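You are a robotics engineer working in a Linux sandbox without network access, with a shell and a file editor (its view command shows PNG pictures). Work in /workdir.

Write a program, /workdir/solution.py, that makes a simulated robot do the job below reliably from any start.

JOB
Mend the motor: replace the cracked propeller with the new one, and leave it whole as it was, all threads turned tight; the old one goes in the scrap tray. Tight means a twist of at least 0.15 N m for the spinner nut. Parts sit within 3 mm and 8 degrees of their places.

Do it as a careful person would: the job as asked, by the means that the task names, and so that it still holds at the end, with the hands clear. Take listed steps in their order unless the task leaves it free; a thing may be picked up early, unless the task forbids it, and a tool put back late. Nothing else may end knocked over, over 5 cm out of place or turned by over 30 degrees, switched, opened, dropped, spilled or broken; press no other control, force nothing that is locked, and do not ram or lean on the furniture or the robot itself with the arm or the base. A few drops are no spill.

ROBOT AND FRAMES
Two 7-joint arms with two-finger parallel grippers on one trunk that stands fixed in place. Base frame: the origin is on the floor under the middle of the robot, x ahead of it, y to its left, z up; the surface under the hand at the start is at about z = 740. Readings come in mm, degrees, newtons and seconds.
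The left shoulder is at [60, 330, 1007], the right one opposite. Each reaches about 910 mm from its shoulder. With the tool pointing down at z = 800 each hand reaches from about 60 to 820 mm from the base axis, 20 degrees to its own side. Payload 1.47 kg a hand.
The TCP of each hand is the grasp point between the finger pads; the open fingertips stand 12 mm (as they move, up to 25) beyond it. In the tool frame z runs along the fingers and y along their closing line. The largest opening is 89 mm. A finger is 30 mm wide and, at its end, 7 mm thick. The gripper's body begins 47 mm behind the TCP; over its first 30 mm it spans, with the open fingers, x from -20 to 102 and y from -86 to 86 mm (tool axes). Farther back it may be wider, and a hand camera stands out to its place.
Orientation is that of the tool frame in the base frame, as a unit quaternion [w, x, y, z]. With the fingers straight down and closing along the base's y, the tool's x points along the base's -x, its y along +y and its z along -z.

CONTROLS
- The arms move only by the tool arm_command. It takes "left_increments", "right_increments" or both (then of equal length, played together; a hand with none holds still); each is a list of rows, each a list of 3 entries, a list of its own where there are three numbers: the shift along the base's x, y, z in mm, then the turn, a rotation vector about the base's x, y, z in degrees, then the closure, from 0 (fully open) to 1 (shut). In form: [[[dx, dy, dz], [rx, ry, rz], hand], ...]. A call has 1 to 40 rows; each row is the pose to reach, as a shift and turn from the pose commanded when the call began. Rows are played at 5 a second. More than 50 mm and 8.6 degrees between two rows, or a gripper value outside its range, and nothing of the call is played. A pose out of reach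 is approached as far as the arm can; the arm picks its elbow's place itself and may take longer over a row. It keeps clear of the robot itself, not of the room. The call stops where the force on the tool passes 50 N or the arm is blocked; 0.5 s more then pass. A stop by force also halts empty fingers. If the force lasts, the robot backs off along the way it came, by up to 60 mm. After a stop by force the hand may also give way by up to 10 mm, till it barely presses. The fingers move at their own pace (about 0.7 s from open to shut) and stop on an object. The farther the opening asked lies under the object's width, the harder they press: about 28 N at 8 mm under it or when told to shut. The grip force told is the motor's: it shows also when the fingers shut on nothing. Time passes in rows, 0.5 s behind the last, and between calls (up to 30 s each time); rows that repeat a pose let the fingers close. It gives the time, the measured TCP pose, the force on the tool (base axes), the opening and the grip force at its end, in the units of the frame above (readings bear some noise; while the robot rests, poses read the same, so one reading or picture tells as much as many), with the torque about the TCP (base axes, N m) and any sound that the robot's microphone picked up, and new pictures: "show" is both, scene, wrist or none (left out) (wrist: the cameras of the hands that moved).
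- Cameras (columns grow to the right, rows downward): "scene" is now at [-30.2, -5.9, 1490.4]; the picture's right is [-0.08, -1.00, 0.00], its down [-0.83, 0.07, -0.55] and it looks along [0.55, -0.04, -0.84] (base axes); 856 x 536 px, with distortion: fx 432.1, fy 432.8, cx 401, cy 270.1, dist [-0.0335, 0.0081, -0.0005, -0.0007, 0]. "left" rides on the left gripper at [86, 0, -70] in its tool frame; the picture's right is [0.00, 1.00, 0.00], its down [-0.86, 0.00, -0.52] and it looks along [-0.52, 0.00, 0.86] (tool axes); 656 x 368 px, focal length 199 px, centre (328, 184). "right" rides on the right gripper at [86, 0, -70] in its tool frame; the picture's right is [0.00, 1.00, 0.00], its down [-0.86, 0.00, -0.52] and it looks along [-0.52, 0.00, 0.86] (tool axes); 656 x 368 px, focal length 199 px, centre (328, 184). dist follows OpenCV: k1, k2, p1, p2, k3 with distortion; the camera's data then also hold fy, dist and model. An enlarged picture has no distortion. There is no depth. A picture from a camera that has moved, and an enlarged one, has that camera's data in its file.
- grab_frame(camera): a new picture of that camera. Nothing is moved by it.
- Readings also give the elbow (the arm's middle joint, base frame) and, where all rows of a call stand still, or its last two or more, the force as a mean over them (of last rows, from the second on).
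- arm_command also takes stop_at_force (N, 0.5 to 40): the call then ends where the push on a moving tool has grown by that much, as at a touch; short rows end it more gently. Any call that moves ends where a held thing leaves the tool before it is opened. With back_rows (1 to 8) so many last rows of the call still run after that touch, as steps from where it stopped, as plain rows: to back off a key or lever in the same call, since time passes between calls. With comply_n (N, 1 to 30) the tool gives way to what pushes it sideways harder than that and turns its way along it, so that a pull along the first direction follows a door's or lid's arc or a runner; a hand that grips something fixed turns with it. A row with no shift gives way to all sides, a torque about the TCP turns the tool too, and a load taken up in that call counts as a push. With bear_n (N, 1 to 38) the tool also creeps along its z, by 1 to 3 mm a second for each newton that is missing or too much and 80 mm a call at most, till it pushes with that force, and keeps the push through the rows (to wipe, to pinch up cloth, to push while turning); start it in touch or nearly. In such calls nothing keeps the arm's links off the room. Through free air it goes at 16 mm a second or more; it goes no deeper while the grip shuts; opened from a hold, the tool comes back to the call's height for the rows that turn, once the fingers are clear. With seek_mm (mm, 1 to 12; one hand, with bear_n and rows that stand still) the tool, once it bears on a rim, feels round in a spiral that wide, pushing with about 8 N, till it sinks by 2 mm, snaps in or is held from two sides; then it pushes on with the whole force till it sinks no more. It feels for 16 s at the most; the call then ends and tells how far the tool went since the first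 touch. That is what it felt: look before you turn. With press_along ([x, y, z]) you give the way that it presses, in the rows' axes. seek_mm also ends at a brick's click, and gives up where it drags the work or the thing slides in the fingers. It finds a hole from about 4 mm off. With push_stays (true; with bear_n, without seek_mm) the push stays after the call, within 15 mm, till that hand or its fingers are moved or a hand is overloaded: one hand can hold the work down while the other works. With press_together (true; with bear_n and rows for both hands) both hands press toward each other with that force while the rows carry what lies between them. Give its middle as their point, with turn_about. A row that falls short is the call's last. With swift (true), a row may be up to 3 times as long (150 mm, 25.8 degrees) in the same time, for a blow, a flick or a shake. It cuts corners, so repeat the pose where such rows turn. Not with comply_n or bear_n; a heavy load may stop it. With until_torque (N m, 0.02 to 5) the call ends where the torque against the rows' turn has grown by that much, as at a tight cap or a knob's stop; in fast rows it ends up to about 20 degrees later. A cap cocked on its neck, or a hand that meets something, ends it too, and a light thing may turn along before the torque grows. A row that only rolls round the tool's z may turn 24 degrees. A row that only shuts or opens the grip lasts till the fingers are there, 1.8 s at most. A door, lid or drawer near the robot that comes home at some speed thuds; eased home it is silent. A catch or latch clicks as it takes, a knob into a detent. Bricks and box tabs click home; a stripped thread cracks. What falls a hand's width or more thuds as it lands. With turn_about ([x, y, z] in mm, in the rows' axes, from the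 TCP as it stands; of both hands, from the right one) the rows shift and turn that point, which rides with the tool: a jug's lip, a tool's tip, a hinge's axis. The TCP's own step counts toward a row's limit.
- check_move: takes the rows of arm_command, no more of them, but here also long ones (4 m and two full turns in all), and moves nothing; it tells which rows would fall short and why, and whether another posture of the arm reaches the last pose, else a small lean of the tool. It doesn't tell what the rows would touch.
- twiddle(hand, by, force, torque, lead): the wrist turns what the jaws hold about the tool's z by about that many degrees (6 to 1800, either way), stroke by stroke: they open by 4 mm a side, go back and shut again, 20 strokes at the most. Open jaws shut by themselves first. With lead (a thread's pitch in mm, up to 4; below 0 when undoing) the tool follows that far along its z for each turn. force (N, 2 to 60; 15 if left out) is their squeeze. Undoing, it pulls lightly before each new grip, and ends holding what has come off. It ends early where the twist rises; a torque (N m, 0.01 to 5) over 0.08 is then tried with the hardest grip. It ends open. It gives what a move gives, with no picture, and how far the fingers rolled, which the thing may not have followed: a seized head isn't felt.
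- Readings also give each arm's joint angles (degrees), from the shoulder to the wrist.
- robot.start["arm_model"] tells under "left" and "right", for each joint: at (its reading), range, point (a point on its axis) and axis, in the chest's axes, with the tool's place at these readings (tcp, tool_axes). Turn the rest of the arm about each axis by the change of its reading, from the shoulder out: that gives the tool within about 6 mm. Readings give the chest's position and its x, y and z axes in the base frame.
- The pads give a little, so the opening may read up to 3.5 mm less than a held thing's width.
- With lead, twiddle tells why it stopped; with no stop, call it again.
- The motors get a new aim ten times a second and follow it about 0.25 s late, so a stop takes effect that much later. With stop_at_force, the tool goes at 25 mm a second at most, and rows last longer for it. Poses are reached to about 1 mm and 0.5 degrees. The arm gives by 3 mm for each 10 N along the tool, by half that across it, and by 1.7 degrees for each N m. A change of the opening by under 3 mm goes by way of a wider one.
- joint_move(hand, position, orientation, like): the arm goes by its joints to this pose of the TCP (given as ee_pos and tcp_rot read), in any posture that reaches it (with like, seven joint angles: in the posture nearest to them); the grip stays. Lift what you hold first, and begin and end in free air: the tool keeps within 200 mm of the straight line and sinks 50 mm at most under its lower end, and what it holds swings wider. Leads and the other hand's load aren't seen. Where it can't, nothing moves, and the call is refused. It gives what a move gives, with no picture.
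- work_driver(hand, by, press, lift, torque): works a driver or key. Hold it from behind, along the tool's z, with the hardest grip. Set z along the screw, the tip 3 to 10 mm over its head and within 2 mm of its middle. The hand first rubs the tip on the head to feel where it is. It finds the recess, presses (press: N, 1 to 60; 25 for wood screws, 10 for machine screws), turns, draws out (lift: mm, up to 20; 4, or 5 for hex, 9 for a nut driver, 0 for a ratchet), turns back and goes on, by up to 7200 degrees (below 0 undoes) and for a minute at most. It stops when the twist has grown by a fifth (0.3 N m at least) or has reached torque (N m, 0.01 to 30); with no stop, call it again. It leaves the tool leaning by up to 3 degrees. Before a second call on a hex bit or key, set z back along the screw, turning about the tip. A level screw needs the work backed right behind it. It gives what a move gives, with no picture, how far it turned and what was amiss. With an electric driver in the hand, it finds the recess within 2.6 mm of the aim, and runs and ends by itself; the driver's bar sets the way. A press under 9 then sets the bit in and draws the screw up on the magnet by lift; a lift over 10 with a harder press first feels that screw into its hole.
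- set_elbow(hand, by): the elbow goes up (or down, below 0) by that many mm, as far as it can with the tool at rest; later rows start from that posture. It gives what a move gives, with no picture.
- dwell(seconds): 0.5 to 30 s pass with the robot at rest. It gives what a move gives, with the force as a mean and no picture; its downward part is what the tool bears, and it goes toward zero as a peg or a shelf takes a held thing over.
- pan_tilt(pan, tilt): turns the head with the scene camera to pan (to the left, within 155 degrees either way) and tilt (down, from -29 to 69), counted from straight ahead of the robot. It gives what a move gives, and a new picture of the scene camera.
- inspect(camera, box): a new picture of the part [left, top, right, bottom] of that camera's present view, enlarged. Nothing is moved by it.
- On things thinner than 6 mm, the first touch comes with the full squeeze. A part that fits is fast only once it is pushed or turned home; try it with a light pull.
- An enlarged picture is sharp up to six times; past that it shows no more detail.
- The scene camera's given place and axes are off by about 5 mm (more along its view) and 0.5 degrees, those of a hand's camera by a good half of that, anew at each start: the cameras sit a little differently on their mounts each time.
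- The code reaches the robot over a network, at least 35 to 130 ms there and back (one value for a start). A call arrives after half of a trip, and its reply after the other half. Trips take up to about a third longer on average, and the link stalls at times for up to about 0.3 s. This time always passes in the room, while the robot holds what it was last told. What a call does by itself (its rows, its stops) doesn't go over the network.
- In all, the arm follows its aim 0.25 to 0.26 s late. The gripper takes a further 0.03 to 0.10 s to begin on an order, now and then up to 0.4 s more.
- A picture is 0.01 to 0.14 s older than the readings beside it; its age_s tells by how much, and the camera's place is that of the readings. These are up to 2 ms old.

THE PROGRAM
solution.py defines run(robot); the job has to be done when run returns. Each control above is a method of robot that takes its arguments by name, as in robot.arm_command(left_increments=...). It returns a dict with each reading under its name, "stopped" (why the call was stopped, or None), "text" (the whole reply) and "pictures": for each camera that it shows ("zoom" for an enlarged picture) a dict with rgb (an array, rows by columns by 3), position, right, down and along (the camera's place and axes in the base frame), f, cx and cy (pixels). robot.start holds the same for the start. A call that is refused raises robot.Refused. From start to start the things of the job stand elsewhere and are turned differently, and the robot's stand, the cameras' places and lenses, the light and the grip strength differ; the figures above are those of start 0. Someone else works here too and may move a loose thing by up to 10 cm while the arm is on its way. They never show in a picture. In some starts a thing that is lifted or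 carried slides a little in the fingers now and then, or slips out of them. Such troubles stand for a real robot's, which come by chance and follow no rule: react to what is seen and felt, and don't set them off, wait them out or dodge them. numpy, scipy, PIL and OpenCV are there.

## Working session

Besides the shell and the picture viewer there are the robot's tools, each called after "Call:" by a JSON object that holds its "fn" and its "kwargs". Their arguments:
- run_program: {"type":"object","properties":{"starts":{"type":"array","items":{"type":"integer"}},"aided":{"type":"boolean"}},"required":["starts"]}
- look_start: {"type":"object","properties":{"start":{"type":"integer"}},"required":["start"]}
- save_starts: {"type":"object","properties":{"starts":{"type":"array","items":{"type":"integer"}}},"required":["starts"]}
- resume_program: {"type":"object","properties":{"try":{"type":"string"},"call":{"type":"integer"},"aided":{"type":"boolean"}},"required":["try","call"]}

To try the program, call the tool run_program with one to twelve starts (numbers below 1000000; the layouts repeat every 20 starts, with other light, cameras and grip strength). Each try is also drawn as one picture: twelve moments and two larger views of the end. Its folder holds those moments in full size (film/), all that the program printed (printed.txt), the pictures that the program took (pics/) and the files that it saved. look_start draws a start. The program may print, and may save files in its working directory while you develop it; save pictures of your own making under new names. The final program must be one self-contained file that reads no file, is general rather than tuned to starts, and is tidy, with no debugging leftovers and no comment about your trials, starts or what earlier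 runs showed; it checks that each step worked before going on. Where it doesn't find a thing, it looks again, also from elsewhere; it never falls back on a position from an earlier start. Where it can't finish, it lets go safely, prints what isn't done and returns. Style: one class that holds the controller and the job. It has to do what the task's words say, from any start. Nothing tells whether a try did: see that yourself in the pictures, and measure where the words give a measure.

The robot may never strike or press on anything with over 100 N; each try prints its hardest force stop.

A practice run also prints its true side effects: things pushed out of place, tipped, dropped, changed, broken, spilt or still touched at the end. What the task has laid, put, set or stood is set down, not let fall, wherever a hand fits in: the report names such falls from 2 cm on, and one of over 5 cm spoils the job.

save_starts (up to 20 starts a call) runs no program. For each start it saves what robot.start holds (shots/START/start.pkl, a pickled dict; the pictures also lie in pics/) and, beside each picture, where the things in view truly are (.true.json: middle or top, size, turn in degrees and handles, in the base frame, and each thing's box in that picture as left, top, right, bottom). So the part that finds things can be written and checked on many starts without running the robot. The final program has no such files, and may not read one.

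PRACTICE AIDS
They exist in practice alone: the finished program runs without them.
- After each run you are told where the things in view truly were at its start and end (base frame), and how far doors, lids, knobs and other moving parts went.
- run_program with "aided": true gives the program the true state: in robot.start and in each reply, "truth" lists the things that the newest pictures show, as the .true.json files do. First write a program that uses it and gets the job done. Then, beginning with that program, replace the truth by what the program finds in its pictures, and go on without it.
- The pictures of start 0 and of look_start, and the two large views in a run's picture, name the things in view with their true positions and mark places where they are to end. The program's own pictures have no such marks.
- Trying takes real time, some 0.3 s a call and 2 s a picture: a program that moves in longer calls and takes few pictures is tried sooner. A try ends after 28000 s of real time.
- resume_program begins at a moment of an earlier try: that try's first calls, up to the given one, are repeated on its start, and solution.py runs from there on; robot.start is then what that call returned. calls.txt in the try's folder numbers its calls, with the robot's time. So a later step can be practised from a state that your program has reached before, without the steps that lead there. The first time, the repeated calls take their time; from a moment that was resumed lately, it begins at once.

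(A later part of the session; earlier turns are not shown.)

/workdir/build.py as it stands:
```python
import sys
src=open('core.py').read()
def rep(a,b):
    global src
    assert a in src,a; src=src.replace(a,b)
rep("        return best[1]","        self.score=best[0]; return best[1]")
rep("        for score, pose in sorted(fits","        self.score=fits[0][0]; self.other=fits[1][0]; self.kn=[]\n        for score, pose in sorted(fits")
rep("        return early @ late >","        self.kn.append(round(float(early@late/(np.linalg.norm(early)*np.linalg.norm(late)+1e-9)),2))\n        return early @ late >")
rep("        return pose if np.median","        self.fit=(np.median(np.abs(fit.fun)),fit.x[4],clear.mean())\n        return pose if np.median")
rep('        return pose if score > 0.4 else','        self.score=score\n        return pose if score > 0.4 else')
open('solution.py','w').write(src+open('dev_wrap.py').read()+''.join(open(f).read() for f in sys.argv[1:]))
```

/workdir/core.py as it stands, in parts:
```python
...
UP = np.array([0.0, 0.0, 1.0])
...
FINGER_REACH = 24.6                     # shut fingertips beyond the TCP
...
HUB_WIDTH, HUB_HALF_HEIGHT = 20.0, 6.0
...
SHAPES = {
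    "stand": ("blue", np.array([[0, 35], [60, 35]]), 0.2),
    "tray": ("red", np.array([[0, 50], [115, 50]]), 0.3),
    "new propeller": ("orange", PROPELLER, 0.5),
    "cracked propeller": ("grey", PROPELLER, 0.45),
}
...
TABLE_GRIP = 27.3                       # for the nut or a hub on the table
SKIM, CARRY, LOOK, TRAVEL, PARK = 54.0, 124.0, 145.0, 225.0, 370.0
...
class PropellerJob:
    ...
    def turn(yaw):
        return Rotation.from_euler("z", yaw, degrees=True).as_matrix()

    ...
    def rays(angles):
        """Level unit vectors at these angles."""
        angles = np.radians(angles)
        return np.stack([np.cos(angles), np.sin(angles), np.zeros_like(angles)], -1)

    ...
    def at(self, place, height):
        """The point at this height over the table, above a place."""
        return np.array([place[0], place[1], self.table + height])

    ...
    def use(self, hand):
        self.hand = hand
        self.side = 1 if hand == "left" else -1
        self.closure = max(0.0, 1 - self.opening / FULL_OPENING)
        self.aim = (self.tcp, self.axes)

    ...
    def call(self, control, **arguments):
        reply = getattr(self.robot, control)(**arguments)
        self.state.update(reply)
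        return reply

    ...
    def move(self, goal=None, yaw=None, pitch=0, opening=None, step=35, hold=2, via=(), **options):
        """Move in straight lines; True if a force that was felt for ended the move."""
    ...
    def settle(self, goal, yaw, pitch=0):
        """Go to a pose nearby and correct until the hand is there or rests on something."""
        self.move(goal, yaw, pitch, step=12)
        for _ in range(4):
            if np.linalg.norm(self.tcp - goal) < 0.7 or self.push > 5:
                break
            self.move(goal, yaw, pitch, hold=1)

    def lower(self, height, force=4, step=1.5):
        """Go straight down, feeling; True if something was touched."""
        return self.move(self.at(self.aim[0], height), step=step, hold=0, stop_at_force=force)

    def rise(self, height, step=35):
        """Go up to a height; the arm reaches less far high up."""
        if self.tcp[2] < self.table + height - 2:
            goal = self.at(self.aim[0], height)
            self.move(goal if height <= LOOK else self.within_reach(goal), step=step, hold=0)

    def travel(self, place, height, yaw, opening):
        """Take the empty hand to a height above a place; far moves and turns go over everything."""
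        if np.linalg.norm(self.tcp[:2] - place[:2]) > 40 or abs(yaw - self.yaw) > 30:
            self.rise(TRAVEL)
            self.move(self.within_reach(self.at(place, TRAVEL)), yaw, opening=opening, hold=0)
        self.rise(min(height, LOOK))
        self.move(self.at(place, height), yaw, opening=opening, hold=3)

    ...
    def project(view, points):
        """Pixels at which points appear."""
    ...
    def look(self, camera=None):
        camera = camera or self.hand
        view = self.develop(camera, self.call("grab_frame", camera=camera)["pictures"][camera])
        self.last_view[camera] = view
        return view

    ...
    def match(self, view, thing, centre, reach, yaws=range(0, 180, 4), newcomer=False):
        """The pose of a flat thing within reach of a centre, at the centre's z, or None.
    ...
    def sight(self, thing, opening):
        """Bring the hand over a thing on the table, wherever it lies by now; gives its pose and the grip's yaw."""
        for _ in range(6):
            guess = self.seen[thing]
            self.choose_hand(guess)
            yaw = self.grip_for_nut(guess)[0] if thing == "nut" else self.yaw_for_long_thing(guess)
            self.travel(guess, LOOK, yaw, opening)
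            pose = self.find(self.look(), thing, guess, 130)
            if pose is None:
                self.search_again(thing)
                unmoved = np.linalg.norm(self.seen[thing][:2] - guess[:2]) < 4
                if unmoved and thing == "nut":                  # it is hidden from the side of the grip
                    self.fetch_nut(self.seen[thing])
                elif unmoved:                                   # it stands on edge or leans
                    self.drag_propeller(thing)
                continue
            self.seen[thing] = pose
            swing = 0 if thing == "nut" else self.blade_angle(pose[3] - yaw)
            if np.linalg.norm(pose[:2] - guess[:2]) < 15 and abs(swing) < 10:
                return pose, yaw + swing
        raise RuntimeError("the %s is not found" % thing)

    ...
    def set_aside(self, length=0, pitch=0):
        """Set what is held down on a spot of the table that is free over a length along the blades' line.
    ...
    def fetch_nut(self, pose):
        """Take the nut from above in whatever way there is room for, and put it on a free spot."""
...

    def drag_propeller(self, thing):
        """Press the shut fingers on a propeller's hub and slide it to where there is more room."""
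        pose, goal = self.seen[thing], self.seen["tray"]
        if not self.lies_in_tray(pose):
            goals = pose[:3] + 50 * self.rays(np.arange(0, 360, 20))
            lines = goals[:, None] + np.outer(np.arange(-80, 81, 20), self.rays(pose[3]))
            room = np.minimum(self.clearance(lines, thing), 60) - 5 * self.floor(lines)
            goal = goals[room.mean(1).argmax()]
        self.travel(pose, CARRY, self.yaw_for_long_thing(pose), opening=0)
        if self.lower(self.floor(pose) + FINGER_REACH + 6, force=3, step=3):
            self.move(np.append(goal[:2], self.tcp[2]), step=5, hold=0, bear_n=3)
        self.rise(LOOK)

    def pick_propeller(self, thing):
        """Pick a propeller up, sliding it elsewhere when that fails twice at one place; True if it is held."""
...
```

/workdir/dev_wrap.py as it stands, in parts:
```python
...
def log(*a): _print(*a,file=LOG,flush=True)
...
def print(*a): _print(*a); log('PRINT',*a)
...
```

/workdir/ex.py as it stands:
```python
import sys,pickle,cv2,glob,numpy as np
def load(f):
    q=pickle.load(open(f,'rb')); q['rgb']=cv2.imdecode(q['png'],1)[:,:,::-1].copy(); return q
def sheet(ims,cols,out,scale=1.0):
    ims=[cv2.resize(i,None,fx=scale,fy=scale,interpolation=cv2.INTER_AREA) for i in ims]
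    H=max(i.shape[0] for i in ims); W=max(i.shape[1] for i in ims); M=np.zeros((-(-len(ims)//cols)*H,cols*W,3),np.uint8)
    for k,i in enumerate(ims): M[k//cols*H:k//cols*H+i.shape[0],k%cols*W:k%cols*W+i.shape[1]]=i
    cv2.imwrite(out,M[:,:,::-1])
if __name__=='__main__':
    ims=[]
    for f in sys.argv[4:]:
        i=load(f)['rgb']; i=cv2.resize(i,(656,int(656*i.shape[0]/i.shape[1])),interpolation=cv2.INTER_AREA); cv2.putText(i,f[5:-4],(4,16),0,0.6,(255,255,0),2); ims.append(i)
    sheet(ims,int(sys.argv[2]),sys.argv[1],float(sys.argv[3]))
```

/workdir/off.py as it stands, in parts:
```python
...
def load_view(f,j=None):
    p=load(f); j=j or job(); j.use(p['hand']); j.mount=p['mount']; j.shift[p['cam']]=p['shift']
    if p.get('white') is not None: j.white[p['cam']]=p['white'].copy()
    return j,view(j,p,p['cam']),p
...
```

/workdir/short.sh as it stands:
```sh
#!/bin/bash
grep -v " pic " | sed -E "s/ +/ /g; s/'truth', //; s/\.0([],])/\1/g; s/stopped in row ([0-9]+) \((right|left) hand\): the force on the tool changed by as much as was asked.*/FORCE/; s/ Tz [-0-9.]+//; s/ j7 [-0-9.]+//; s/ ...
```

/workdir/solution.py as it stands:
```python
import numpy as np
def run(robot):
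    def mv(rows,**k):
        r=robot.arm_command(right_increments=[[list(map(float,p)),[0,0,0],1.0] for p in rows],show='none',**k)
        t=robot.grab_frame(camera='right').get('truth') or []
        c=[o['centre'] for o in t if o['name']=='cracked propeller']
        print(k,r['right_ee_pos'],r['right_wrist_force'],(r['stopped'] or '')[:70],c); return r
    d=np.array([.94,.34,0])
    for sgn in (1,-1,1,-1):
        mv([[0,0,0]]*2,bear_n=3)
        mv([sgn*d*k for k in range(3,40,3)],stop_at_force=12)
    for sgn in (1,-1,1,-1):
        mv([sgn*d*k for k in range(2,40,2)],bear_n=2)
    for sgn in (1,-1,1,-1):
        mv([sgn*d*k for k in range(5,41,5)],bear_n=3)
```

```bash
cd /workdir && python3 - <<'EOF'
src=open('core.py').read()
def rep(a,b,n=1):
    global src
    assert src.count(a)==n,(src.count(a),a); src=src.replace(a,b)
rep('''step=5, hold=0, bear_n=3)''','''step=2, hold=0, bear_n=2)''')
rep('''                unmoved = np.linalg.norm(self.seen[thing][:2] - guess[:2]) < 4
                if unmoved and thing == "nut":                  # it is hidden from the side of the grip
                    self.fetch_nut(self.seen[thing])
                elif unmoved:                                   # it stands on edge or leans
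                    self.drag_propeller(thing)
                continue
''','''                pose = self.seen[thing]
                if np.linalg.norm(pose[:2] - guess[:2]) > 10:
                    continue
                if thing == "nut":                              # it is hidden from the side of the grip
                    self.fetch_nut(pose)
                    continue
                self.topple_propeller(pose, yaw)                # it shows badly from above
                self.travel(pose, LOOK, yaw, opening)
''')
rep('''    def drag_propeller(self, thing):
''','''    def topple_propeller(self, pose, yaw):
        """Sweep the fingers across a propeller, so high that they meet it only if it stands on edge."""
        across = self.rays(pose[3] + 90)
        self.travel(pose, CARRY, yaw, opening=50)
        self.lower(FINGER_REACH + 2 * HUB_HALF_HEIGHT, force=3, step=4)
        self.move(self.aim[0] + np.copysign(40, across @ (pose[:3] - self.axis)) * across,
                  step=4, hold=0, stop_at_force=5)

    def drag_propeller(self, thing):
''')
open('core.py','w').write(src)
EOF
cat > edge.py <<'EOF'

class Edger(Dev):
    done=False
    def fit_new_propeller(s):
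        if not s.done:
            s.done=True
            pose,yaw=s.sight('new propeller',34)
            place=pose[:3]+45*s.rays(pose[3])
            s.travel(place,LOOK,yaw,34); s.lower(TABLE_GRIP+3,force=5,step=4); s.settle(s.at(place,TABLE_GRIP),yaw)
            s.move(opening=0,hold=5); s.move(s.at(place,TABLE_GRIP+3)); s.move(opening=30,hold=5); s.rise(LOOK); s.look()
            log('DROP edge',s.truth['new propeller'])
        super().fit_new_propeller()
    def remove_nut(s): pass
    def scrap_old_propeller(s): pass
    def thread_new_propeller(s):
        log('PRINT picked',s.pick_propeller('new propeller')); s.set_aside(); raise SystemExit
def run(robot):
    j=Edger(robot)
    try: j.run()
    except SystemExit: pass
EOF
python3 build.py edge.py
```

```text
(no output)
```

Call:
{"fn": "run_program", "kwargs": {"starts": [281,282,283,284,285,286], "aided": true}}

```text
start 281: the program ran to its end; ended at 115 s after 65 calls; force stops 0; side effects: none; picture: runs/031_start281/film.png
truly, at the start (base frame, mm): new propeller middle [476.0, 55.0, 746.0], turned 24.0 degrees; spinner nut middle [465.0, -70.0, 822.0], turned -90.0 degrees; cracked propeller middle [465.0, -70.0, 800.0], turned -90.0 degrees; scrap top [435.0, -245.0, 744.0], turned -90.0 degrees; plywood rib middle [480.0, -409.0, 763.0], turned -90.0 degrees; plywood rib middle [480.0, -435.0, 763.0], turned -90.0 degrees; end rib middle [480.0, -461.0, 763.0], turned -90.0 degrees; scrap tray middle [435.0, -245.0, 752.0], turned -90.0 degrees; plywood rib middle [480.0, -487.0, 763.0], turned -90.0 degrees; plywood rib middle [480.0, -513.0, 763.0], turned -90.0 degrees; plywood rib middle [480.0, -539.0, 763.0], turned -90.0 degrees; end rib middle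 [480.0, -565.0, 763.0], turned -90.0 degrees; leaflet middle [730.0, -180.0, 873.0], turned -76.0 degrees; plywood rib middle [480.0, -591.0, 763.0], turned -90.0 degrees; servo wheel middle [435.0, 300.0, 745.0], turned -90.0 degrees; gear cover middle [520.0, 285.0, 751.0], turned -90.0 degrees
truly, at the end (base frame, mm): new propeller middle [363.0, -69.0, 746.0], turned 89.0 degrees; spinner nut middle [465.0, -70.0, 822.0], turned -90.0 degrees; cracked propeller middle [465.0, -70.0, 800.0], turned -90.0 degrees; scrap top [435.0, -245.0, 744.0], turned -90.0 degrees; scrap tray middle [435.0, -245.0, 752.0], turned -90.0 degrees; plywood rib middle [480.0, -409.0, 763.0], turned -90.0 degrees; leaflet middle [730.0, -180.0, 873.0], turned -76.0 degrees; plywood rib middle [480.0, -435.0, 763.0], turned -90.0 degrees; servo wheel middle [435.0, 300.0, 745.0], turned -90.0 degrees; gear cover middle [520.0, 285.0, 751.0], turned -90.0 degrees; end rib middle [480.0, -461.0, 763.0], turned -90.0 degrees; plywood rib middle [480.0, -487.0, 763.0], turned -90.0 degrees

start 282: the program ran to its end; ended at 110 s after 62 calls; force stops 0; side effects: none; picture: runs/031_start282/film.png
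truly, at the start (base frame, mm): new propeller middle [495.0, 245.0, 746.0], turned 21.0 degrees; spinner nut middle [465.0, 80.0, 822.0], turned -90.0 degrees; cracked propeller middle [465.0, 80.0, 800.0], turned -90.0 degrees; scrap top [435.0, -95.0, 744.0], turned -90.0 degrees; scrap tray middle [435.0, -95.0, 752.0], turned -90.0 degrees; servo wheel middle [435.0, 450.0, 745.0], turned -90.0 degrees; gear cover middle [520.0, 435.0, 751.0], turned -90.0 degrees; plywood rib middle [480.0, -259.0, 763.0], turned -90.0 degrees; plywood rib middle [480.0, -285.0, 763.0], turned -90.0 degrees; end rib middle [480.0, -311.0, 763.0], turned -90.0 degrees; plywood rib middle [480.0, -337.0, 763.0], turned -90.0 degrees; plywood rib middle [480.0, -363.0, 763.0], turned -90.0 degrees; leaflet middle [764.0, 20.0, 873.0], turned -104.0 degrees; plywood rib middle [480.0, -389.0, 763.0], turned -90.0 degrees
truly, at the end (base frame, mm): new propeller middle [365.0, 80.0, 746.0], turned 91.0 degrees; spinner nut middle [465.0, 80.0, 822.0], turned -90.0 degrees; cracked propeller middle [465.0, 80.0, 800.0], turned -90.0 degrees; scrap top [435.0, -95.0, 744.0], turned -90.0 degrees; scrap tray middle [435.0, -95.0, 752.0], turned -90.0 degrees; plywood rib middle [480.0, -259.0, 763.0], turned -90.0 degrees; plywood rib middle [480.0, -441.0, 763.0], turned -90.0 degrees; plywood rib middle [480.0, -285.0, 763.0], turned -90.0 degrees; servo wheel middle [435.0, 450.0, 745.0], turned -90.0 degrees; leaflet middle [764.0, 20.0, 873.0], turned -104.0 degrees; end rib middle [480.0, -415.0, 763.0], turned -90.0 degrees; gear cover middle [520.0, 435.0, 751.0], turned -90.0 degrees; plywood rib middle [480.0, -389.0, 763.0], turned -90.0 degrees; end rib middle [480.0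, -311.0, 763.0], turned -90.0 degrees; plywood rib middle [480.0, -363.0, 763.0], turned -90.0 degrees; plywood rib middle [480.0, -337.0, 763.0], turned -90.0 degrees

start 283: the program ran to its end; ended at 118 s after 67 calls; force stops 0; side effects: none; picture: runs/031_start283/film.png
truly, at the start (base frame, mm): new propeller middle [636.0, 132.0, 746.0], turned -94.0 degrees; spinner nut middle [515.0, -20.0, 822.0], turned -90.0 degrees; cracked propeller middle [515.0, -20.0, 800.0], turned -90.0 degrees; scrap top [485.0, -195.0, 744.0], turned -90.0 degrees; scrap tray middle [485.0, -195.0, 752.0], turned -90.0 degrees; plywood rib middle [530.0, -359.0, 763.0], turned -90.0 degrees; plywood rib middle [530.0, -385.0, 763.0], turned -90.0 degrees; end rib middle [530.0, -411.0, 763.0], turned -90.0 degrees; plywood rib middle [530.0, -437.0, 763.0], turned -90.0 degrees; servo wheel middle [485.0, 350.0, 745.0], turned -90.0 degrees; plywood rib middle [530.0, -463.0, 763.0], turned -90.0 degrees; plywood rib middle [530.0, -489.0, 763.0], turned -90.0 degrees; gear cover middle [570.0, 335.0, 751.0], turned -90.0 degrees
truly, at the end (base frame, mm): new propeller middle [436.0, 41.0, 746.0], turned -91.0 degrees; spinner nut middle [515.0, -20.0, 822.0], turned -90.0 degrees; cracked propeller middle [515.0, -20.0, 800.0], turned -90.0 degrees; scrap top [485.0, -195.0, 744.0], turned -90.0 degrees; scrap tray middle [485.0, -195.0, 752.0], turned -90.0 degrees; servo wheel middle [485.0, 350.0, 745.0], turned -90.0 degrees; gear cover middle [570.0, 335.0, 751.0], turned -90.0 degrees; plywood rib middle [530.0, -541.0, 763.0], turned -90.0 degrees; end rib middle [530.0, -515.0, 763.0], turned -90.0 degrees; plywood rib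 middle [530.0, -489.0, 763.0], turned -90.0 degrees; leaflet middle [805.0, -131.0, 873.0], turned -88.0 degrees; plywood rib middle [530.0, -463.0, 763.0], turned -90.0 degrees; plywood rib middle [530.0, -437.0, 763.0], turned -90.0 degrees; plywood rib middle [530.0, -359.0, 763.0], turned -90.0 degrees; end rib middle [530.0, -411.0, 763.0], turned -90.0 degrees; plywood rib middle [530.0, -385.0, 763.0], turned -90.0 degrees

start 284: the program ran to its end; ended at 153 s after 90 calls; force stops 0; side effects: none; picture: runs/031_start284/film.png
truly, at the start (base frame, mm): new propeller middle [538.0, 166.0, 746.0], turned 159.0 degrees; spinner nut middle [515.0, -70.0, 822.0], turned -90.0 degrees; cracked propeller middle [515.0, -70.0, 800.0], turned -90.0 degrees; scrap top [485.0, -245.0, 744.0], turned -90.0 degrees; scrap tray middle [485.0, -245.0, 752.0], turned -90.0 degrees; plywood rib middle [530.0, -409.0, 763.0], turned -90.0 degrees; plywood rib middle [530.0, -435.0, 763.0], turned -90.0 degrees; end rib middle [530.0, -461.0, 763.0], turned -90.0 degrees; plywood rib middle [530.0, -487.0, 763.0], turned -90.0 degrees; servo wheel middle [485.0, 300.0, 745.0], turned -90.0 degrees; leaflet middle [750.0, -131.0, 873.0], turned -98.0 degrees; plywood rib middle [530.0, -513.0, 763.0], turned -90.0 degrees; gear cover middle [570.0, 285.0, 751.0], turned -90.0 degrees; plywood rib middle [530.0, -539.0, 763.0], turned -90.0 degrees; end rib middle [530.0, -565.0, 763.0], turned -90.0 degrees
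truly, at the end (base frame, mm): new propeller middle [434.0, -9.0, 746.0], turned 89.0 degrees; spinner nut middle [515.0, -70.0, 822.0], turned -90.0 degrees; cracked propeller middle [515.0, -70.0, 800.0], turned -90.0 degrees; scrap top [485.0, -245.0, 744.0], turned -90.0 degrees; scrap tray middle [485.0, -245.0, 752.0], turned -90.0 degrees; leaflet middle [750.0, -131.0, 873.0], turned -98.0 degrees; servo wheel middle [485.0, 300.0, 745.0], turned -90.0 degrees; gear cover middle [570.0, 285.0, 751.0], turned -90.0 degrees; plywood rib middle [530.0, -591.0, 763.0], turned -90.0 degrees; end rib middle [530.0, -565.0, 763.0], turned -90.0 degrees; plywood rib middle [530.0, -539.0, 763.0], turned -90.0 degrees; plywood rib middle [530.0, -513.0, 763.0], turned -90.0 degrees; plywood rib middle [530.0, -487.0, 763.0], turned -90.0 degrees; end rib middle [530.0, -461.0, 763.0], turned -90.0 degrees; plywood rib middle [530.0, -435.0, 763.0], turned -90.0 degrees; plywood rib middle [530.0, -409.0, 763.0], turned -90.0 degrees

start 285: the program ran to its end; ended at 120 s after 66 calls; force stops 0; side effects: none; picture: runs/031_start285/film.png
truly, at the start (base frame, mm): new propeller middle [368.0, 100.0, 746.0], turned 1.0 degrees; spinner nut middle [465.0, -20.0, 822.0], turned -90.0 degrees; cracked propeller middle [465.0, -20.0, 800.0], turned -90.0 degrees; scrap top [435.0, -195.0, 744.0], turned -90.0 degrees; scrap tray middle [435.0, -195.0, 752.0], turned -90.0 degrees; plywood rib middle [480.0, -359.0, 763.0], turned -90.0 degrees; plywood rib middle [480.0, -385.0, 763.0], turned -90.0 degrees; end rib middle [480.0, -411.0, 763.0], turned -90.0 degrees; plywood rib middle [480.0, -437.0, 763.0], turned -90.0 degrees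; plywood rib middle [480.0, -463.0, 763.0], turned -90.0 degrees; leaflet middle [744.0, -52.0, 873.0], turned -106.0 degrees; plywood rib middle [480.0, -489.0, 763.0], turned -90.0 degrees; servo wheel middle [435.0, 350.0, 745.0], turned -90.0 degrees; end rib middle [480.0, -515.0, 763.0], turned -90.0 degrees; gear cover middle [520.0, 335.0, 751.0], turned -90.0 degrees; plywood rib middle [480.0, -541.0, 763.0], turned -90.0 degrees
truly, at the end (base frame, mm): new propeller middle [364.0, -20.0, 746.0], turned -91.0 degrees; spinner nut middle [465.0, -20.0, 822.0], turned -90.0 degrees; cracked propeller middle [465.0, -20.0, 800.0], turned -90.0 degrees; scrap top [435.0, -195.0, 744.0], turned -90.0 degrees; scrap tray middle [435.0, -195.0, 752.0], turned -90.0 degrees; plywood rib middle [480.0, -359.0, 763.0], turned -90.0 degrees; leaflet middle [744.0, -52.0, 873.0], turned -106.0 degrees; servo wheel middle [435.0, 350.0, 745.0], turned -90.0 degrees; plywood rib middle [480.0, -385.0, 763.0], turned -90.0 degrees; gear cover middle [520.0, 335.0, 751.0], turned -90.0 degrees; end rib middle [480.0, -411.0, 763.0], turned -90.0 degrees; plywood rib middle [480.0, -437.0, 763.0], turned -90.0 degrees

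start 286: the program ran to its end; ended at 134 s after 79 calls; force stops 0; side effects: none; picture: runs/031_start286/film.png
truly, at the start (base frame, mm): new propeller middle [565.0, 208.0, 746.0], turned 146.0 degrees; spinner nut middle [515.0, 30.0, 822.0], turned -90.0 degrees; cracked propeller middle [515.0, 30.0, 800.0], turned -90.0 degrees; scrap top [485.0, -145.0, 744.0], turned -90.0 degrees; scrap tray middle [485.0, -145.0, 752.0], turned -90.0 degrees; plywood rib middle [530.0, -309.0, 763.0], turned -90.0 degrees; plywood rib middle [530.0, -335.0, 763.0], turned -90.0 degrees; end rib middle [530.0, -361.0, 763.0], turned -90.0 degrees; plywood rib middle [530.0, -387.0, 763.0], turned -90.0 degrees; servo wheel middle [485.0, 400.0, 745.0], turned -90.0 degrees; gear cover middle [570.0, 385.0, 751.0], turned -90.0 degrees; plywood rib middle [530.0, -413.0, 763.0], turned -90.0 degrees; plywood rib middle [530.0, -439.0, 763.0], turned -90.0 degrees; end rib middle [530.0, -465.0, 763.0], turned -90.0 degrees; plywood rib middle [530.0, -491.0, 763.0], turned -90.0 degrees
truly, at the end (base frame, mm): new propeller middle [415.0, 30.0, 746.0], turned 92.0 degrees; spinner nut middle [515.0, 30.0, 822.0], turned -90.0 degrees; cracked propeller middle [515.0, 30.0, 800.0], turned -90.0 degrees; scrap top [485.0, -145.0, 744.0], turned -90.0 degrees; scrap tray middle [485.0, -145.0, 752.0], turned -90.0 degrees; plywood rib middle [530.0, -309.0, 763.0], turned -90.0 degrees; plywood rib middle [530.0, -335.0, 763.0], turned -90.0 degrees; servo wheel middle [485.0, 400.0, 745.0], turned -90.0 degrees; plywood rib middle [530.0, -491.0, 763.0], turned -90.0 degrees; end rib middle [530.0, -465.0, 763.0], turned -90.0 degrees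; gear cover middle [570.0, 385.0, 751.0], turned -90.0 degrees; leaflet middle [825.0, -28.0, 873.0], turned -101.0 degrees; plywood rib middle [530.0, -439.0, 763.0], turned -90.0 degrees; end rib middle [530.0, -361.0, 763.0], turned -90.0 degrees; plywood rib middle [530.0, -413.0, 763.0], turned -90.0 degrees; plywood rib middle [530.0, -387.0, 763.0], turned -90.0 degrees
```

```bash
cd /workdir && for s in 281 282 283 284 285 286; do echo == $s; awk '/DROP edge/{f=1} f' runs/031_start$s/log.txt | grep -E "SEE|DROP|PRINT|stop_at_force': 3" | sed -E "s/DROP edge.*'tilt': ([0-9]+).*/tilt \1/" | ./short.sh 110 | head -12; done
```

```text
== 281
tilt 0
 SEE match new propeller None 0.50 ([490, 131, 746], 19, 0) 
 SEE match new propeller [488.57 130.73 745.63 20. ] 0.91 ([490, 131, 746], 19, 0) ERR [-1.4 -0.3 -0.4] 1.0
 SEE match new propeller [488.57 130.73 745.63 20. ] 0.97 ([490, 131, 746], 19, 0) ERR [-1.4 -0.3 -0.4] 1.0
 SEE hub new propeller [488.82 131.23 745.63 20. ] 0.65 ([490, 131, 746], 19, 0) ERR [-1.2 0.2 -0.4] 1.0
 SEE hub new propeller [488.57 131.48 745.63 20. ] 0.70 ([490, 131, 746], 19, 0) ERR [-1.4 0.5 -0.4] 1.0
PRINT picked True
== 282
tilt 0
 SEE match new propeller None 0.50 ([494, 252, 746], 13, 0) 
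 SEE match new propeller [493.51 252.14 745.91 12. ] 0.95 ([494, 252, 746], 13, 0) ERR [-0.5 0.1 -0.1] -1.0
 SEE hub new propeller [493.76 252.39 745.91 12. ] 0.69 ([494, 252, 746], 13, 0) ERR [-0.2 0.4 -0.1] -1.0
 SEE hub new propeller [493.76 252.39 745.91 12. ] 0.64 ([494, 252, 746], 13, 0) ERR [-0.2 0.4 -0.1] -1.0
PRINT picked True
== 283
tilt 0
 SEE match new propeller None 0.50 ([582, 199, 746], -94, 0) 
 SEE match new propeller [582.85 198.57 745.89 88. ] 0.68 ([582, 199, 746], -94, 0) ERR [ 0.8 -0.4 -0.1] 2.0
 SEE match new propeller [582.85 200.07 745.89 88. ] 0.92 ([582, 199, 746], -94, 0) ERR [ 0.8 1.1 -0.1] 2.0
 SEE hub new propeller [582.35 199.32 745.89 88. ] 0.70 ([582, 199, 746], -94, 0) ERR [ 0.3 0.3 -0.1] 2.0
 SEE hub new propeller [582.35 199.32 745.89 88. ] 0.63 ([582, 199, 746], -94, 0) ERR [ 0.3 0.3 -0.1] 2.0
PRINT picked True
== 284
tilt 0
 SEE match new propeller None 0.50 ([540, 158, 746], 150, 0) 
 SEE match new propeller [540.14 158.75 746.15 152. ] 0.89 ([540, 158, 746], 150, 0) ERR [0.1 0.8 0.2] 2.0
 SEE hub new propeller None 0.06 ([521, 226, 746], 151, 0) 
 SEE match new propeller [520.64 226.25 746.15 152. ] 0.73 ([521, 226, 746], 151, 0) ERR [-0.4 0.3 0.2] 1.0
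 SEE match new propeller [520.64 226.25 746.15 152. ] 0.94 ([521, 226, 746], 151, 0) ERR [-0.4 0.3 0.2] 1.0
 SEE hub new propeller [520.64 226.25 746.15 152. ] 0.61 ([521, 226, 746], 151, 0) ERR [-0.4 0.3 0.2] 1.0
 SEE hub new propeller [520.64 226.5 746.15 152. ] 0.63 ([521, 226, 746], 151, 0) ERR [-0.4 0.5 0.2] 1.0
PRINT picked True
== 285
tilt 0
 SEE match new propeller None 0.50 ([369, 108, 746], -16, 0) 
 SEE match new propeller [367.11 108.68 745.65 164. ] 0.96 ([369, 108, 746], -16, 0) ERR [-1.9 0.7 -0.4] 0.0
 SEE match new propeller [368.61 108.68 745.65 164. ] 0.97 ([369, 108, 746], -16, 0) ERR [-0.4 0.7 -0.4] 0.0
 SEE hub new propeller [369.11 108.18 745.65 164. ] 0.62 ([369, 108, 746], -16, 0) ERR [ 0.1 0.2 -0.4] 0.0
 SEE hub new propeller [368.61 108.18 745.65 164. ] 0.62 ([369, 108, 746], -16, 0) ERR [-0.4 0.2 -0.4] 0.0
PRINT picked True
== 286
tilt 0
 SEE match new propeller None 0.50 ([567, 201, 746], 136, 0) 
 SEE match new propeller [566.31 201.53 746. 136. ] 0.97 ([567, 201, 746], 136, 0) ERR [-0.7 0.5 -0. ] 0.0
 SEE match new propeller [566.31 201.53 746. 136. ] 0.97 ([567, 201, 746], 136, 0) ERR [-0.7 0.5 -0. ] 0.0
 SEE hub new propeller [566.06 200.53 746. 136. ] 0.68 ([567, 201, 746], 136, 0) ERR [-0.9 -0.5 -0. ] 0.0
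 SEE hub new propeller None 0.10 ([649, 179, 746], 134, 0) 
 SEE match new propeller [645.56 181.03 746. 132. ] 0.72 ([649, 179, 746], 134, 0) ERR [-3.4 2. -0. ] -2.0
 SEE match new propeller [650.06 178.03 746. 132. ] 0.87 ([649, 179, 746], 134, 0) ERR [ 1.1 -1. -0. ] -2.0
 SEE hub new propeller [648.81 179.28 746. 132. ] 0.59 ([649, 179, 746], 134, 0) ERR [-0.2 0.3 -0. ] -2.0
 SEE hub new propeller [648.81 179.78 746. 132. ] 0.64 ([649, 179, 746], 134, 0) ERR [-0.2 0.8 -0. ] -2.0
PRINT picked True
```

```bash
cd /workdir && for s in 281 282 283 284 285 286; do grep -B6 "DROP edge" runs/031_start$s/log.txt | grep -E "o [0-9.]+ [0-9]{2}" | ./short.sh 100 | head -1; done
python3 - <<'EOF'
s=open('edge.py').read()
a=s.index("            pose,yaw=s.sight"); b=s.index("            log('DROP edge'")
s=s[:a]+'''            for n in range(4):
                s.pick_propeller('new propeller'); s.rise(70); y=s.yaw; R=Rotation.from_rotvec(s.rays(y)*(60+5*n),degrees=True)
                key=s.hand+'_increments'; z=[0,0,0]; v=s.rays(y)*(60+5*n)*(1 if np.cross(s.rays(y),UP)@(s.tcp-s.axis)>0 else -1)
                s.call('arm_command',**{key:[[z,(v*k/10).tolist(),1.0] for k in range(1,11)]},show='none')
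                s.call('arm_command',**{key:[[[0,0,-2.0*k],z,1.0] for k in range(1,36)]},stop_at_force=3,show='none')
                s.held=None
                s.call('arm_command',**{key:[[z,z,0.6]]*5+[[[0,0,10.0*k],z,0.6] for k in range(1,10)]},show='none')
                s.call('arm_command',**{key:[[z,(-v*k/10).tolist(),0.6] for k in range(1,11)]},show='none')
                s.use(s.hand); s.rise(LOOK); s.look(); t=s.truth['new propeller']; s.seen['new propeller']=np.append(t['centre'],t['yaw']).astype(float)
                log('DROP try',t['tilt'],t['centre'])
                if 60<t['tilt']<120: break
'''+s[b:]
open('edge.py','w').write(s)
EOF
python3 build.py edge.py
```

```text
#31 mv r 61.5 [517.2 74.4 767.2] y-156.0 [-0.4 -0. ] F [-0.3, 0, -0.2] o 0.0 22.7 
#32 mv l 63.5 [541. 258.3 775.2] y20.0 [-0.7 -0.6] F [0, -2.5, 11.6] o 4.9 26.0 
#33 mv l 64.6 [638.2 178.6 767.3] y88.1 [0.3 0. ] F [0.3, -0.3, 0] o 0.0 21.7 
#48 mv l 90.3 [496.2 184.2 774.4] y160.1 [-0.4 0.8] F [-0.8, 2.2, 14] o 5.7 26.8 
#33 mv r 66.4 [415.4 100.6 772.9] y0.0 [ 0. -0.3] F [0.1, -2.1, 9.1] o 7.4 21.5 
#30 mv l 59.6 [527.9 233.5 774.4] y148.2 [-0.8 0.4] F [-1.1, 1.7, 11] o 5.9 26.7 
```

Call:
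{"fn": "run_program", "kwargs": {"starts": [281,282,284,286], "aided": true}}

```text
start 281: the program ran to its end; ended at 546 s after 301 calls; force stops 0; side effects: none; picture: runs/032_start281/film.png
truly, at the start (base frame, mm): new propeller middle [476.0, 55.0, 746.0], turned 24.0 degrees; spinner nut middle [465.0, -70.0, 822.0], turned -90.0 degrees; cracked propeller middle [465.0, -70.0, 800.0], turned -90.0 degrees; scrap top [435.0, -245.0, 744.0], turned -90.0 degrees; plywood rib middle [480.0, -409.0, 763.0], turned -90.0 degrees; plywood rib middle [480.0, -435.0, 763.0], turned -90.0 degrees; end rib middle [480.0, -461.0, 763.0], turned -90.0 degrees; scrap tray middle [435.0, -245.0, 752.0], turned -90.0 degrees; plywood rib middle [480.0, -487.0, 763.0], turned -90.0 degrees; plywood rib middle [480.0, -513.0, 763.0], turned -90.0 degrees; plywood rib middle [480.0, -539.0, 763.0], turned -90.0 degrees; end rib middle [480.0, -565.0, 763.0], turned -90.0 degrees; leaflet middle [730.0, -180.0, 873.0], turned -76.0 degrees; plywood rib middle [480.0, -591.0, 763.0], turned -90.0 degrees; servo wheel middle [435.0, 300.0, 745.0], turned -90.0 degrees; gear cover middle [520.0, 285.0, 751.0], turned -90.0 degrees
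truly, at the end (base frame, mm): new propeller middle [487.0, 37.0, 751.0], turned 13.0 degrees; spinner nut middle [465.0, -70.0, 822.0], turned -90.0 degrees; cracked propeller middle [465.0, -70.0, 800.0], turned -90.0 degrees; scrap top [435.0, -245.0, 744.0], turned -90.0 degrees; plywood rib middle [480.0, -591.0, 763.0], turned -90.0 degrees; end rib middle [480.0, -565.0, 763.0], turned -90.0 degrees; plywood rib middle [480.0, -539.0, 763.0], turned -90.0 degrees; plywood rib middle [480.0, -513.0, 763.0], turned -90.0 degrees; plywood rib middle [480.0, -487.0, 763.0], turned -90.0 degrees; end rib middle [480.0, -461.0, 763.0], turned -90.0 degrees; plywood rib middle [480.0, -435.0, 763.0], turned -90.0 degrees; plywood rib middle [480.0, -409.0, 763.0], turned -90.0 degrees
Setback: not found: new propeller
Setback: not found: new propeller
Setback: not found: new propeller
Setback: not found: new propeller
Setback: not found: new propeller
Setback: not found: new propeller
Setback: not found: new propeller
Setback: not found: new propeller
Not done: fitting the new propeller; screwing the nut on tight

start 282: the program ran to its end; ended at 158 s after 96 calls; force stops 0; side effects: none; picture: runs/032_start282/film.png
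truly, at the start (base frame, mm): new propeller middle [495.0, 245.0, 746.0], turned 21.0 degrees; spinner nut middle [465.0, 80.0, 822.0], turned -90.0 degrees; cracked propeller middle [465.0, 80.0, 800.0], turned -90.0 degrees; scrap top [435.0, -95.0, 744.0], turned -90.0 degrees; scrap tray middle [435.0, -95.0, 752.0], turned -90.0 degrees; servo wheel middle [435.0, 450.0, 745.0], turned -90.0 degrees; gear cover middle [520.0, 435.0, 751.0], turned -90.0 degrees; plywood rib middle [480.0, -259.0, 763.0], turned -90.0 degrees; plywood rib middle [480.0, -285.0, 763.0], turned -90.0 degrees; end rib middle [480.0, -311.0, 763.0], turned -90.0 degrees; plywood rib middle [480.0, -337.0, 763.0], turned -90.0 degrees; plywood rib middle [480.0, -363.0, 763.0], turned -90.0 degrees; leaflet middle [764.0, 20.0, 873.0], turned -104.0 degrees; plywood rib middle [480.0, -389.0, 763.0], turned -90.0 degrees
truly, at the end (base frame, mm): new propeller middle [364.0, 80.0, 746.0], turned 89.0 degrees; spinner nut middle [465.0, 80.0, 822.0], turned -90.0 degrees; cracked propeller middle [465.0, 80.0, 800.0], turned -90.0 degrees; scrap top [435.0, -95.0, 744.0], turned -90.0 degrees; scrap tray middle [435.0, -95.0, 752.0], turned -90.0 degrees; plywood rib middle [480.0, -259.0, 763.0], turned -90.0 degrees; plywood rib middle [480.0, -441.0, 763.0], turned -90.0 degrees; plywood rib middle [480.0, -285.0, 763.0], turned -90.0 degrees; leaflet middle [764.0, 20.0, 873.0], turned -104.0 degrees; servo wheel middle [435.0, 450.0, 745.0], turned -90.0 degrees; end rib middle [480.0, -415.0, 763.0], turned -90.0 degrees; plywood rib middle [480.0, -389.0, 763.0], turned -90.0 degrees; end rib middle [480.0, -311.0, 763.0], turned -90.0 degrees; plywood rib middle [480.0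, -363.0, 763.0], turned -90.0 degrees; plywood rib middle [480.0, -337.0, 763.0], turned -90.0 degrees
Setback: the new propeller slipped out of the fingers
Setback: the new propeller slipped out of the fingers

start 284: the program ran to its end; ended at 314 s after 200 calls; force stops 0; side effects: none; picture: runs/032_start284/film.png
truly, at the start (base frame, mm): new propeller middle [538.0, 166.0, 746.0], turned 159.0 degrees; spinner nut middle [515.0, -70.0, 822.0], turned -90.0 degrees; cracked propeller middle [515.0, -70.0, 800.0], turned -90.0 degrees; scrap top [485.0, -245.0, 744.0], turned -90.0 degrees; scrap tray middle [485.0, -245.0, 752.0], turned -90.0 degrees; plywood rib middle [530.0, -409.0, 763.0], turned -90.0 degrees; plywood rib middle [530.0, -435.0, 763.0], turned -90.0 degrees; end rib middle [530.0, -461.0, 763.0], turned -90.0 degrees; plywood rib middle [530.0, -487.0, 763.0], turned -90.0 degrees; servo wheel middle [485.0, 300.0, 745.0], turned -90.0 degrees; leaflet middle [750.0, -131.0, 873.0], turned -98.0 degrees; plywood rib middle [530.0, -513.0, 763.0], turned -90.0 degrees; gear cover middle [570.0, 285.0, 751.0], turned -90.0 degrees; plywood rib middle [530.0, -539.0, 763.0], turned -90.0 degrees; end rib middle [530.0, -565.0, 763.0], turned -90.0 degrees
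truly, at the end (base frame, mm): new propeller middle [435.0, -12.0, 746.0], turned 95.0 degrees; spinner nut middle [515.0, -70.0, 822.0], turned -90.0 degrees; cracked propeller middle [515.0, -70.0, 800.0], turned -90.0 degrees; scrap top [485.0, -245.0, 744.0], turned -90.0 degrees; scrap tray middle [485.0, -245.0, 752.0], turned -90.0 degrees; leaflet middle [750.0, -131.0, 873.0], turned -98.0 degrees; servo wheel middle [485.0, 300.0, 745.0], turned -90.0 degrees; gear cover middle [570.0, 285.0, 751.0], turned -90.0 degrees; plywood rib middle [530.0, -591.0, 763.0], turned -90.0 degrees; end rib middle [530.0, -565.0, 763.0], turned -90.0 degrees; plywood rib middle [530.0, -539.0, 763.0], turned -90.0 degrees; plywood rib middle [530.0, -513.0, 763.0], turned -90.0 degrees; plywood rib middle [530.0, -487.0, 763.0], turned -90.0 degrees; end rib middle [530.0, -461.0, 763.0], turned -90.0 degrees; plywood rib middle [530.0, -435.0, 763.0], turned -90.0 degrees; plywood rib middle [530.0, -409.0, 763.0], turned -90.0 degrees

start 286: the program ran to its end; ended at 314 s after 196 calls; force stops 0; side effects: none; picture: runs/032_start286/film.png
truly, at the start (base frame, mm): new propeller middle [565.0, 208.0, 746.0], turned 146.0 degrees; spinner nut middle [515.0, 30.0, 822.0], turned -90.0 degrees; cracked propeller middle [515.0, 30.0, 800.0], turned -90.0 degrees; scrap top [485.0, -145.0, 744.0], turned -90.0 degrees; scrap tray middle [485.0, -145.0, 752.0], turned -90.0 degrees; plywood rib middle [530.0, -309.0, 763.0], turned -90.0 degrees; plywood rib middle [530.0, -335.0, 763.0], turned -90.0 degrees; end rib middle [530.0, -361.0, 763.0], turned -90.0 degrees; plywood rib middle [530.0, -387.0, 763.0], turned -90.0 degrees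; servo wheel middle [485.0, 400.0, 745.0], turned -90.0 degrees; gear cover middle [570.0, 385.0, 751.0], turned -90.0 degrees; plywood rib middle [530.0, -413.0, 763.0], turned -90.0 degrees; plywood rib middle [530.0, -439.0, 763.0], turned -90.0 degrees; end rib middle [530.0, -465.0, 763.0], turned -90.0 degrees; plywood rib middle [530.0, -491.0, 763.0], turned -90.0 degrees
truly, at the end (base frame, mm): new propeller middle [415.0, 31.0, 746.0], turned 90.0 degrees; spinner nut middle [515.0, 30.0, 822.0], turned -90.0 degrees; cracked propeller middle [515.0, 30.0, 800.0], turned -84.0 degrees; scrap top [485.0, -145.0, 744.0], turned -90.0 degrees; scrap tray middle [485.0, -145.0, 752.0], turned -90.0 degrees; plywood rib middle [530.0, -309.0, 763.0], turned -90.0 degrees; plywood rib middle [530.0, -335.0, 763.0], turned -90.0 degrees; servo wheel middle [485.0, 400.0, 745.0], turned -90.0 degrees; plywood rib middle [530.0, -491.0, 763.0], turned -90.0 degrees; gear cover middle [570.0, 385.0, 751.0], turned -90.0 degrees; end rib middle [530.0, -465.0, 763.0], turned -90.0 degrees; leaflet middle [825.0, -28.0, 873.0], turned -101.0 degrees; plywood rib middle [530.0, -439.0, 763.0], turned -90.0 degrees; end rib middle [530.0, -361.0, 763.0], turned -90.0 degrees; plywood rib middle [530.0, -413.0, 763.0], turned -90.0 degrees; plywood rib middle [530.0, -387.0, 763.0], turned -90.0 degrees
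```

```bash
cd /workdir && for s in 281 282 284 286; do echo == $s; grep "DROP try" runs/032_start$s/log.txt | tr '\n' ' '; echo; awk '/DROP edge/{f=1} f' runs/032_start$s/log.txt | grep -E "SEE|PRINT|stop_at_force': 3" | ./short.sh 110 | uniq -c | head -14; done; ls runs/032_start281/*.pkl | sed -n '14,21p'
```

```text
== 281
DROP try 95 [487.0, 37.0, 751.0] 
     10  SEE match new propeller None 0.50 ([487, 37, 751], 13, 95) 
      1 PRINT Setback: not found: new propeller
     10  SEE match new propeller None 0.50 ([487, 37, 751], 13, 95) 
      1 PRINT Setback: not found: new propeller
     10  SEE match new propeller None 0.50 ([487, 37, 751], 13, 95) 
      1 PRINT Setback: not found: new propeller
     10  SEE match new propeller None 0.50 ([487, 37, 751], 13, 95) 
      1 PRINT Setback: not found: new propeller
     10  SEE match new propeller None 0.50 ([487, 37, 751], 13, 95) 
      1 PRINT Setback: not found: new propeller
     10  SEE match new propeller None 0.50 ([487, 37, 751], 13, 95) 
      1 PRINT Setback: not found: new propeller
     10  SEE match new propeller None 0.50 ([487, 37, 751], 13, 95) 
      1 PRINT Setback: not found: new propeller
== 282

== 284
DROP try 0 [525.0, 117.0, 746.0] DROP try 0 [522.0, 87.0, 746.0] DROP try 0 [519.0, 52.0, 746.0] DROP try 0 [547.0, 63.0, 746.0] 
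      1  SEE match new propeller None 0.50 ([547, 63, 746], 169, 0) 
      1  SEE match new propeller [545.5 64.5 745.56 168. ] 0.94 ([547, 63, 746], 169, 0) ERR [-1.5 1.5 -0.4] -1.0
      1  SEE hub new propeller [546. 63.5 745.56 168. ] 0.63 ([547, 63, 746], 169, 0) ERR [-1. 0.5 -0.4] -1.0
      1  SEE hub new propeller [545.5 63.5 745.56 168. ] 0.60 ([547, 63, 746], 169, 0) ERR [-1.5 0.5 -0.4] -1.0
      1 PRINT picked True
== 286
DROP try 0 [547.0, 179.0, 746.0] DROP try 0 [523.0, 147.0, 746.0] DROP try 0 [555.0, 137.0, 746.0] DROP try 0 [531.0, 113.0, 746.0] 
      1  SEE match new propeller None 0.50 ([531, 113, 746], -179, 0) 
      1  SEE match new propeller [531. 113. 746.15 0. ] 0.87 ([531, 113, 746], -179, 0) ERR [0. 0. 0.2] -1.0
      1  SEE hub new propeller [530.25 113.25 746.15 0. ] 0.71 ([531, 113, 746], -179, 0) ERR [-0.8 0.2 0.2] -1.0
      1  SEE match new propeller [531. 113. 746.15 0. ] 0.86 ([531, 113, 746], -179, 0) ERR [0. 0. 0.2] -1.0
      1  SEE hub new propeller [530. 113. 746.15 0. ] 0.73 ([531, 113, 746], -179, 0) ERR [-1. 0. 0.2] -1.0
      1 #167 mv {sf: 3} l 265.4 [531.5 112.2 776.5] y179.5 [0. 0.] F [0.5, 0.5, -0.4] o 0.0 21.8 ["FORCE
      1  SEE match new propeller [537. 164. 746.15 0. ] 0.89 ([538, 163, 746], -179, 0) ERR [-1. 1. 0.2] -1.0
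      1  SEE match new propeller [537. 164. 746.15 0. ] 0.94 ([538, 163, 746], -179, 0) ERR [-1. 1. 0.2] -1.0
      1  SEE hub new propeller [537.25 163.5 746.15 0. ] 0.64 ([538, 163, 746], -179, 0) ERR [-0.8 0.5 0.2] -1.0
      1  SEE hub new propeller [537.75 163.5 746.15 0. ] 0.65 ([538, 163, 746], -179, 0) ERR [-0.2 0.5 0.2] -1.0
      1 PRINT picked True
runs/032_start281/d014_fit_new_propeller.pkl
runs/032_start281/d015_fit_new_propeller.pkl
runs/032_start281/d016_fit_new_propeller.pkl
runs/032_start281/d017_fit_new_propeller.pkl
runs/032_start281/d018_fit_new_propeller.pkl
runs/032_start281/d019_fit_new_propeller_scene.pkl
runs/032_start281/d020_fit_new_propeller_scene.pkl
runs/032_start281/d021_fit_new_propeller_scene.pkl
```

```bash
cd /workdir && cat > m26.py <<'EOF'
import off
from off import *
import random
random.seed(1)
V={'a':[[0,5],[10,5],[12,2.5],[88,1.5]],'b':[[0,2.5],[88,1.5]],'c':[[0,1.5],[86,1]]}
for k,o in V.items(): off.SHAPES[k]=("orange",np.array(o,float),0.0)
def trial(f,blank):
    j,v,p=load_view(f); t=p['truth'].get('new propeller')
    c=np.append(p['tcp'][:2],750.)
    if blank:
        pts=np.array(t['centre'],float)+np.array([[x,y,z] for x in(-95,95) for y in(-16,16) for z in(-8,12)])@j.turn(t['yaw']).T
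        px=j.project(v,pts).astype(np.int32); im=v['image'].copy(); cv2.fillConvexPoly(im,cv2.convexHull(px),(1,1,1)); v=dict(v,image=im)
    out=[]
    for k in V:
        r=j.match(v,k,c,130,range(0,180,2)); out.append((round(float(j.score),2),None if r is None else ((r[:3]-t['centre'])@j.turn(t['yaw']))[:2].round().tolist()))
    return out,t
n=0
for run in('028_start265','029_start272','032_start281'):
    n=0
    for f in sorted(glob.glob('runs/%s/d0*fit_new_propeller.pkl'%run)):
        q=pickle.load(open(f,'rb')); t=q['truth'].get('new propeller')
        if not t or not 60<t['tilt']<120 or q['tcp'][2]>900: continue
        print(f[5:-22],trial(f,False)[0]); n+=1
        if n>2: break
fl=[f for f in glob.glob('runs/02[3-8]_start*/d0*.pkl') if 'locate' not in f and 'scene' not in f]
random.shuffle(fl); out=[]
for f in fl:
    q=pickle.load(open(f,'rb'))
    if q['f']>450 or 'new propeller' not in q['truth'] or q['tcp'][2]>900: continue
    o,t=trial(f,True); out.append([x[0] for x in o])
    if len(out)>=50: break
print(np.sort(np.array(out),0)[::-1][:4])
EOF
time python3 m26.py
```

```text
028_start265/d021 [(0.75, [1.0, 1.0]), (0.69, [15.0, 0.0]), (0.71, [7.0, 0.0])]
028_start265/d022 [(0.72, [-1.0, 0.0]), (0.67, [-22.0, 0.0]), (0.66, [-22.0, 0.0])]
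028_start265/d028 [(0.76, [-1.0, 0.0]), (0.71, [-16.0, 0.0]), (0.7, [-15.0, 1.0])]
029_start272/d054 [(0.8, [1.0, 1.0]), (0.78, [9.0, 1.0]), (0.77, [18.0, 0.0])]
029_start272/d055 [(0.79, [-0.0, 0.0]), (0.76, [-14.0, 1.0]), (0.73, [-8.0, 0.0])]
029_start272/d058 [(0.77, [14.0, 1.0]), (0.76, [17.0, 1.0]), (0.74, [20.0, 0.0])]
032_start281/d012 [(0.8, [-1.0, 1.0]), (0.76, [19.0, 1.0]), (0.76, [19.0, 1.0])]
032_start281/d013 [(0.76, [-29.0, 1.0]), (0.73, [-21.0, 1.0]), (0.72, [-21.0, 1.0])]
032_start281/d014 [(0.82, [-3.0, 1.0]), (0.76, [-3.0, 1.0]), (0.78, [-11.0, 1.0])]
[[0.25 0.22 0.25]
 [0.21 0.21 0.21]
 [0.19 0.21 0.21]
 [0.19 0.2  0.2 ]]
real	5m14.875s
user	5m14.063s
sys	0m0.656s
```

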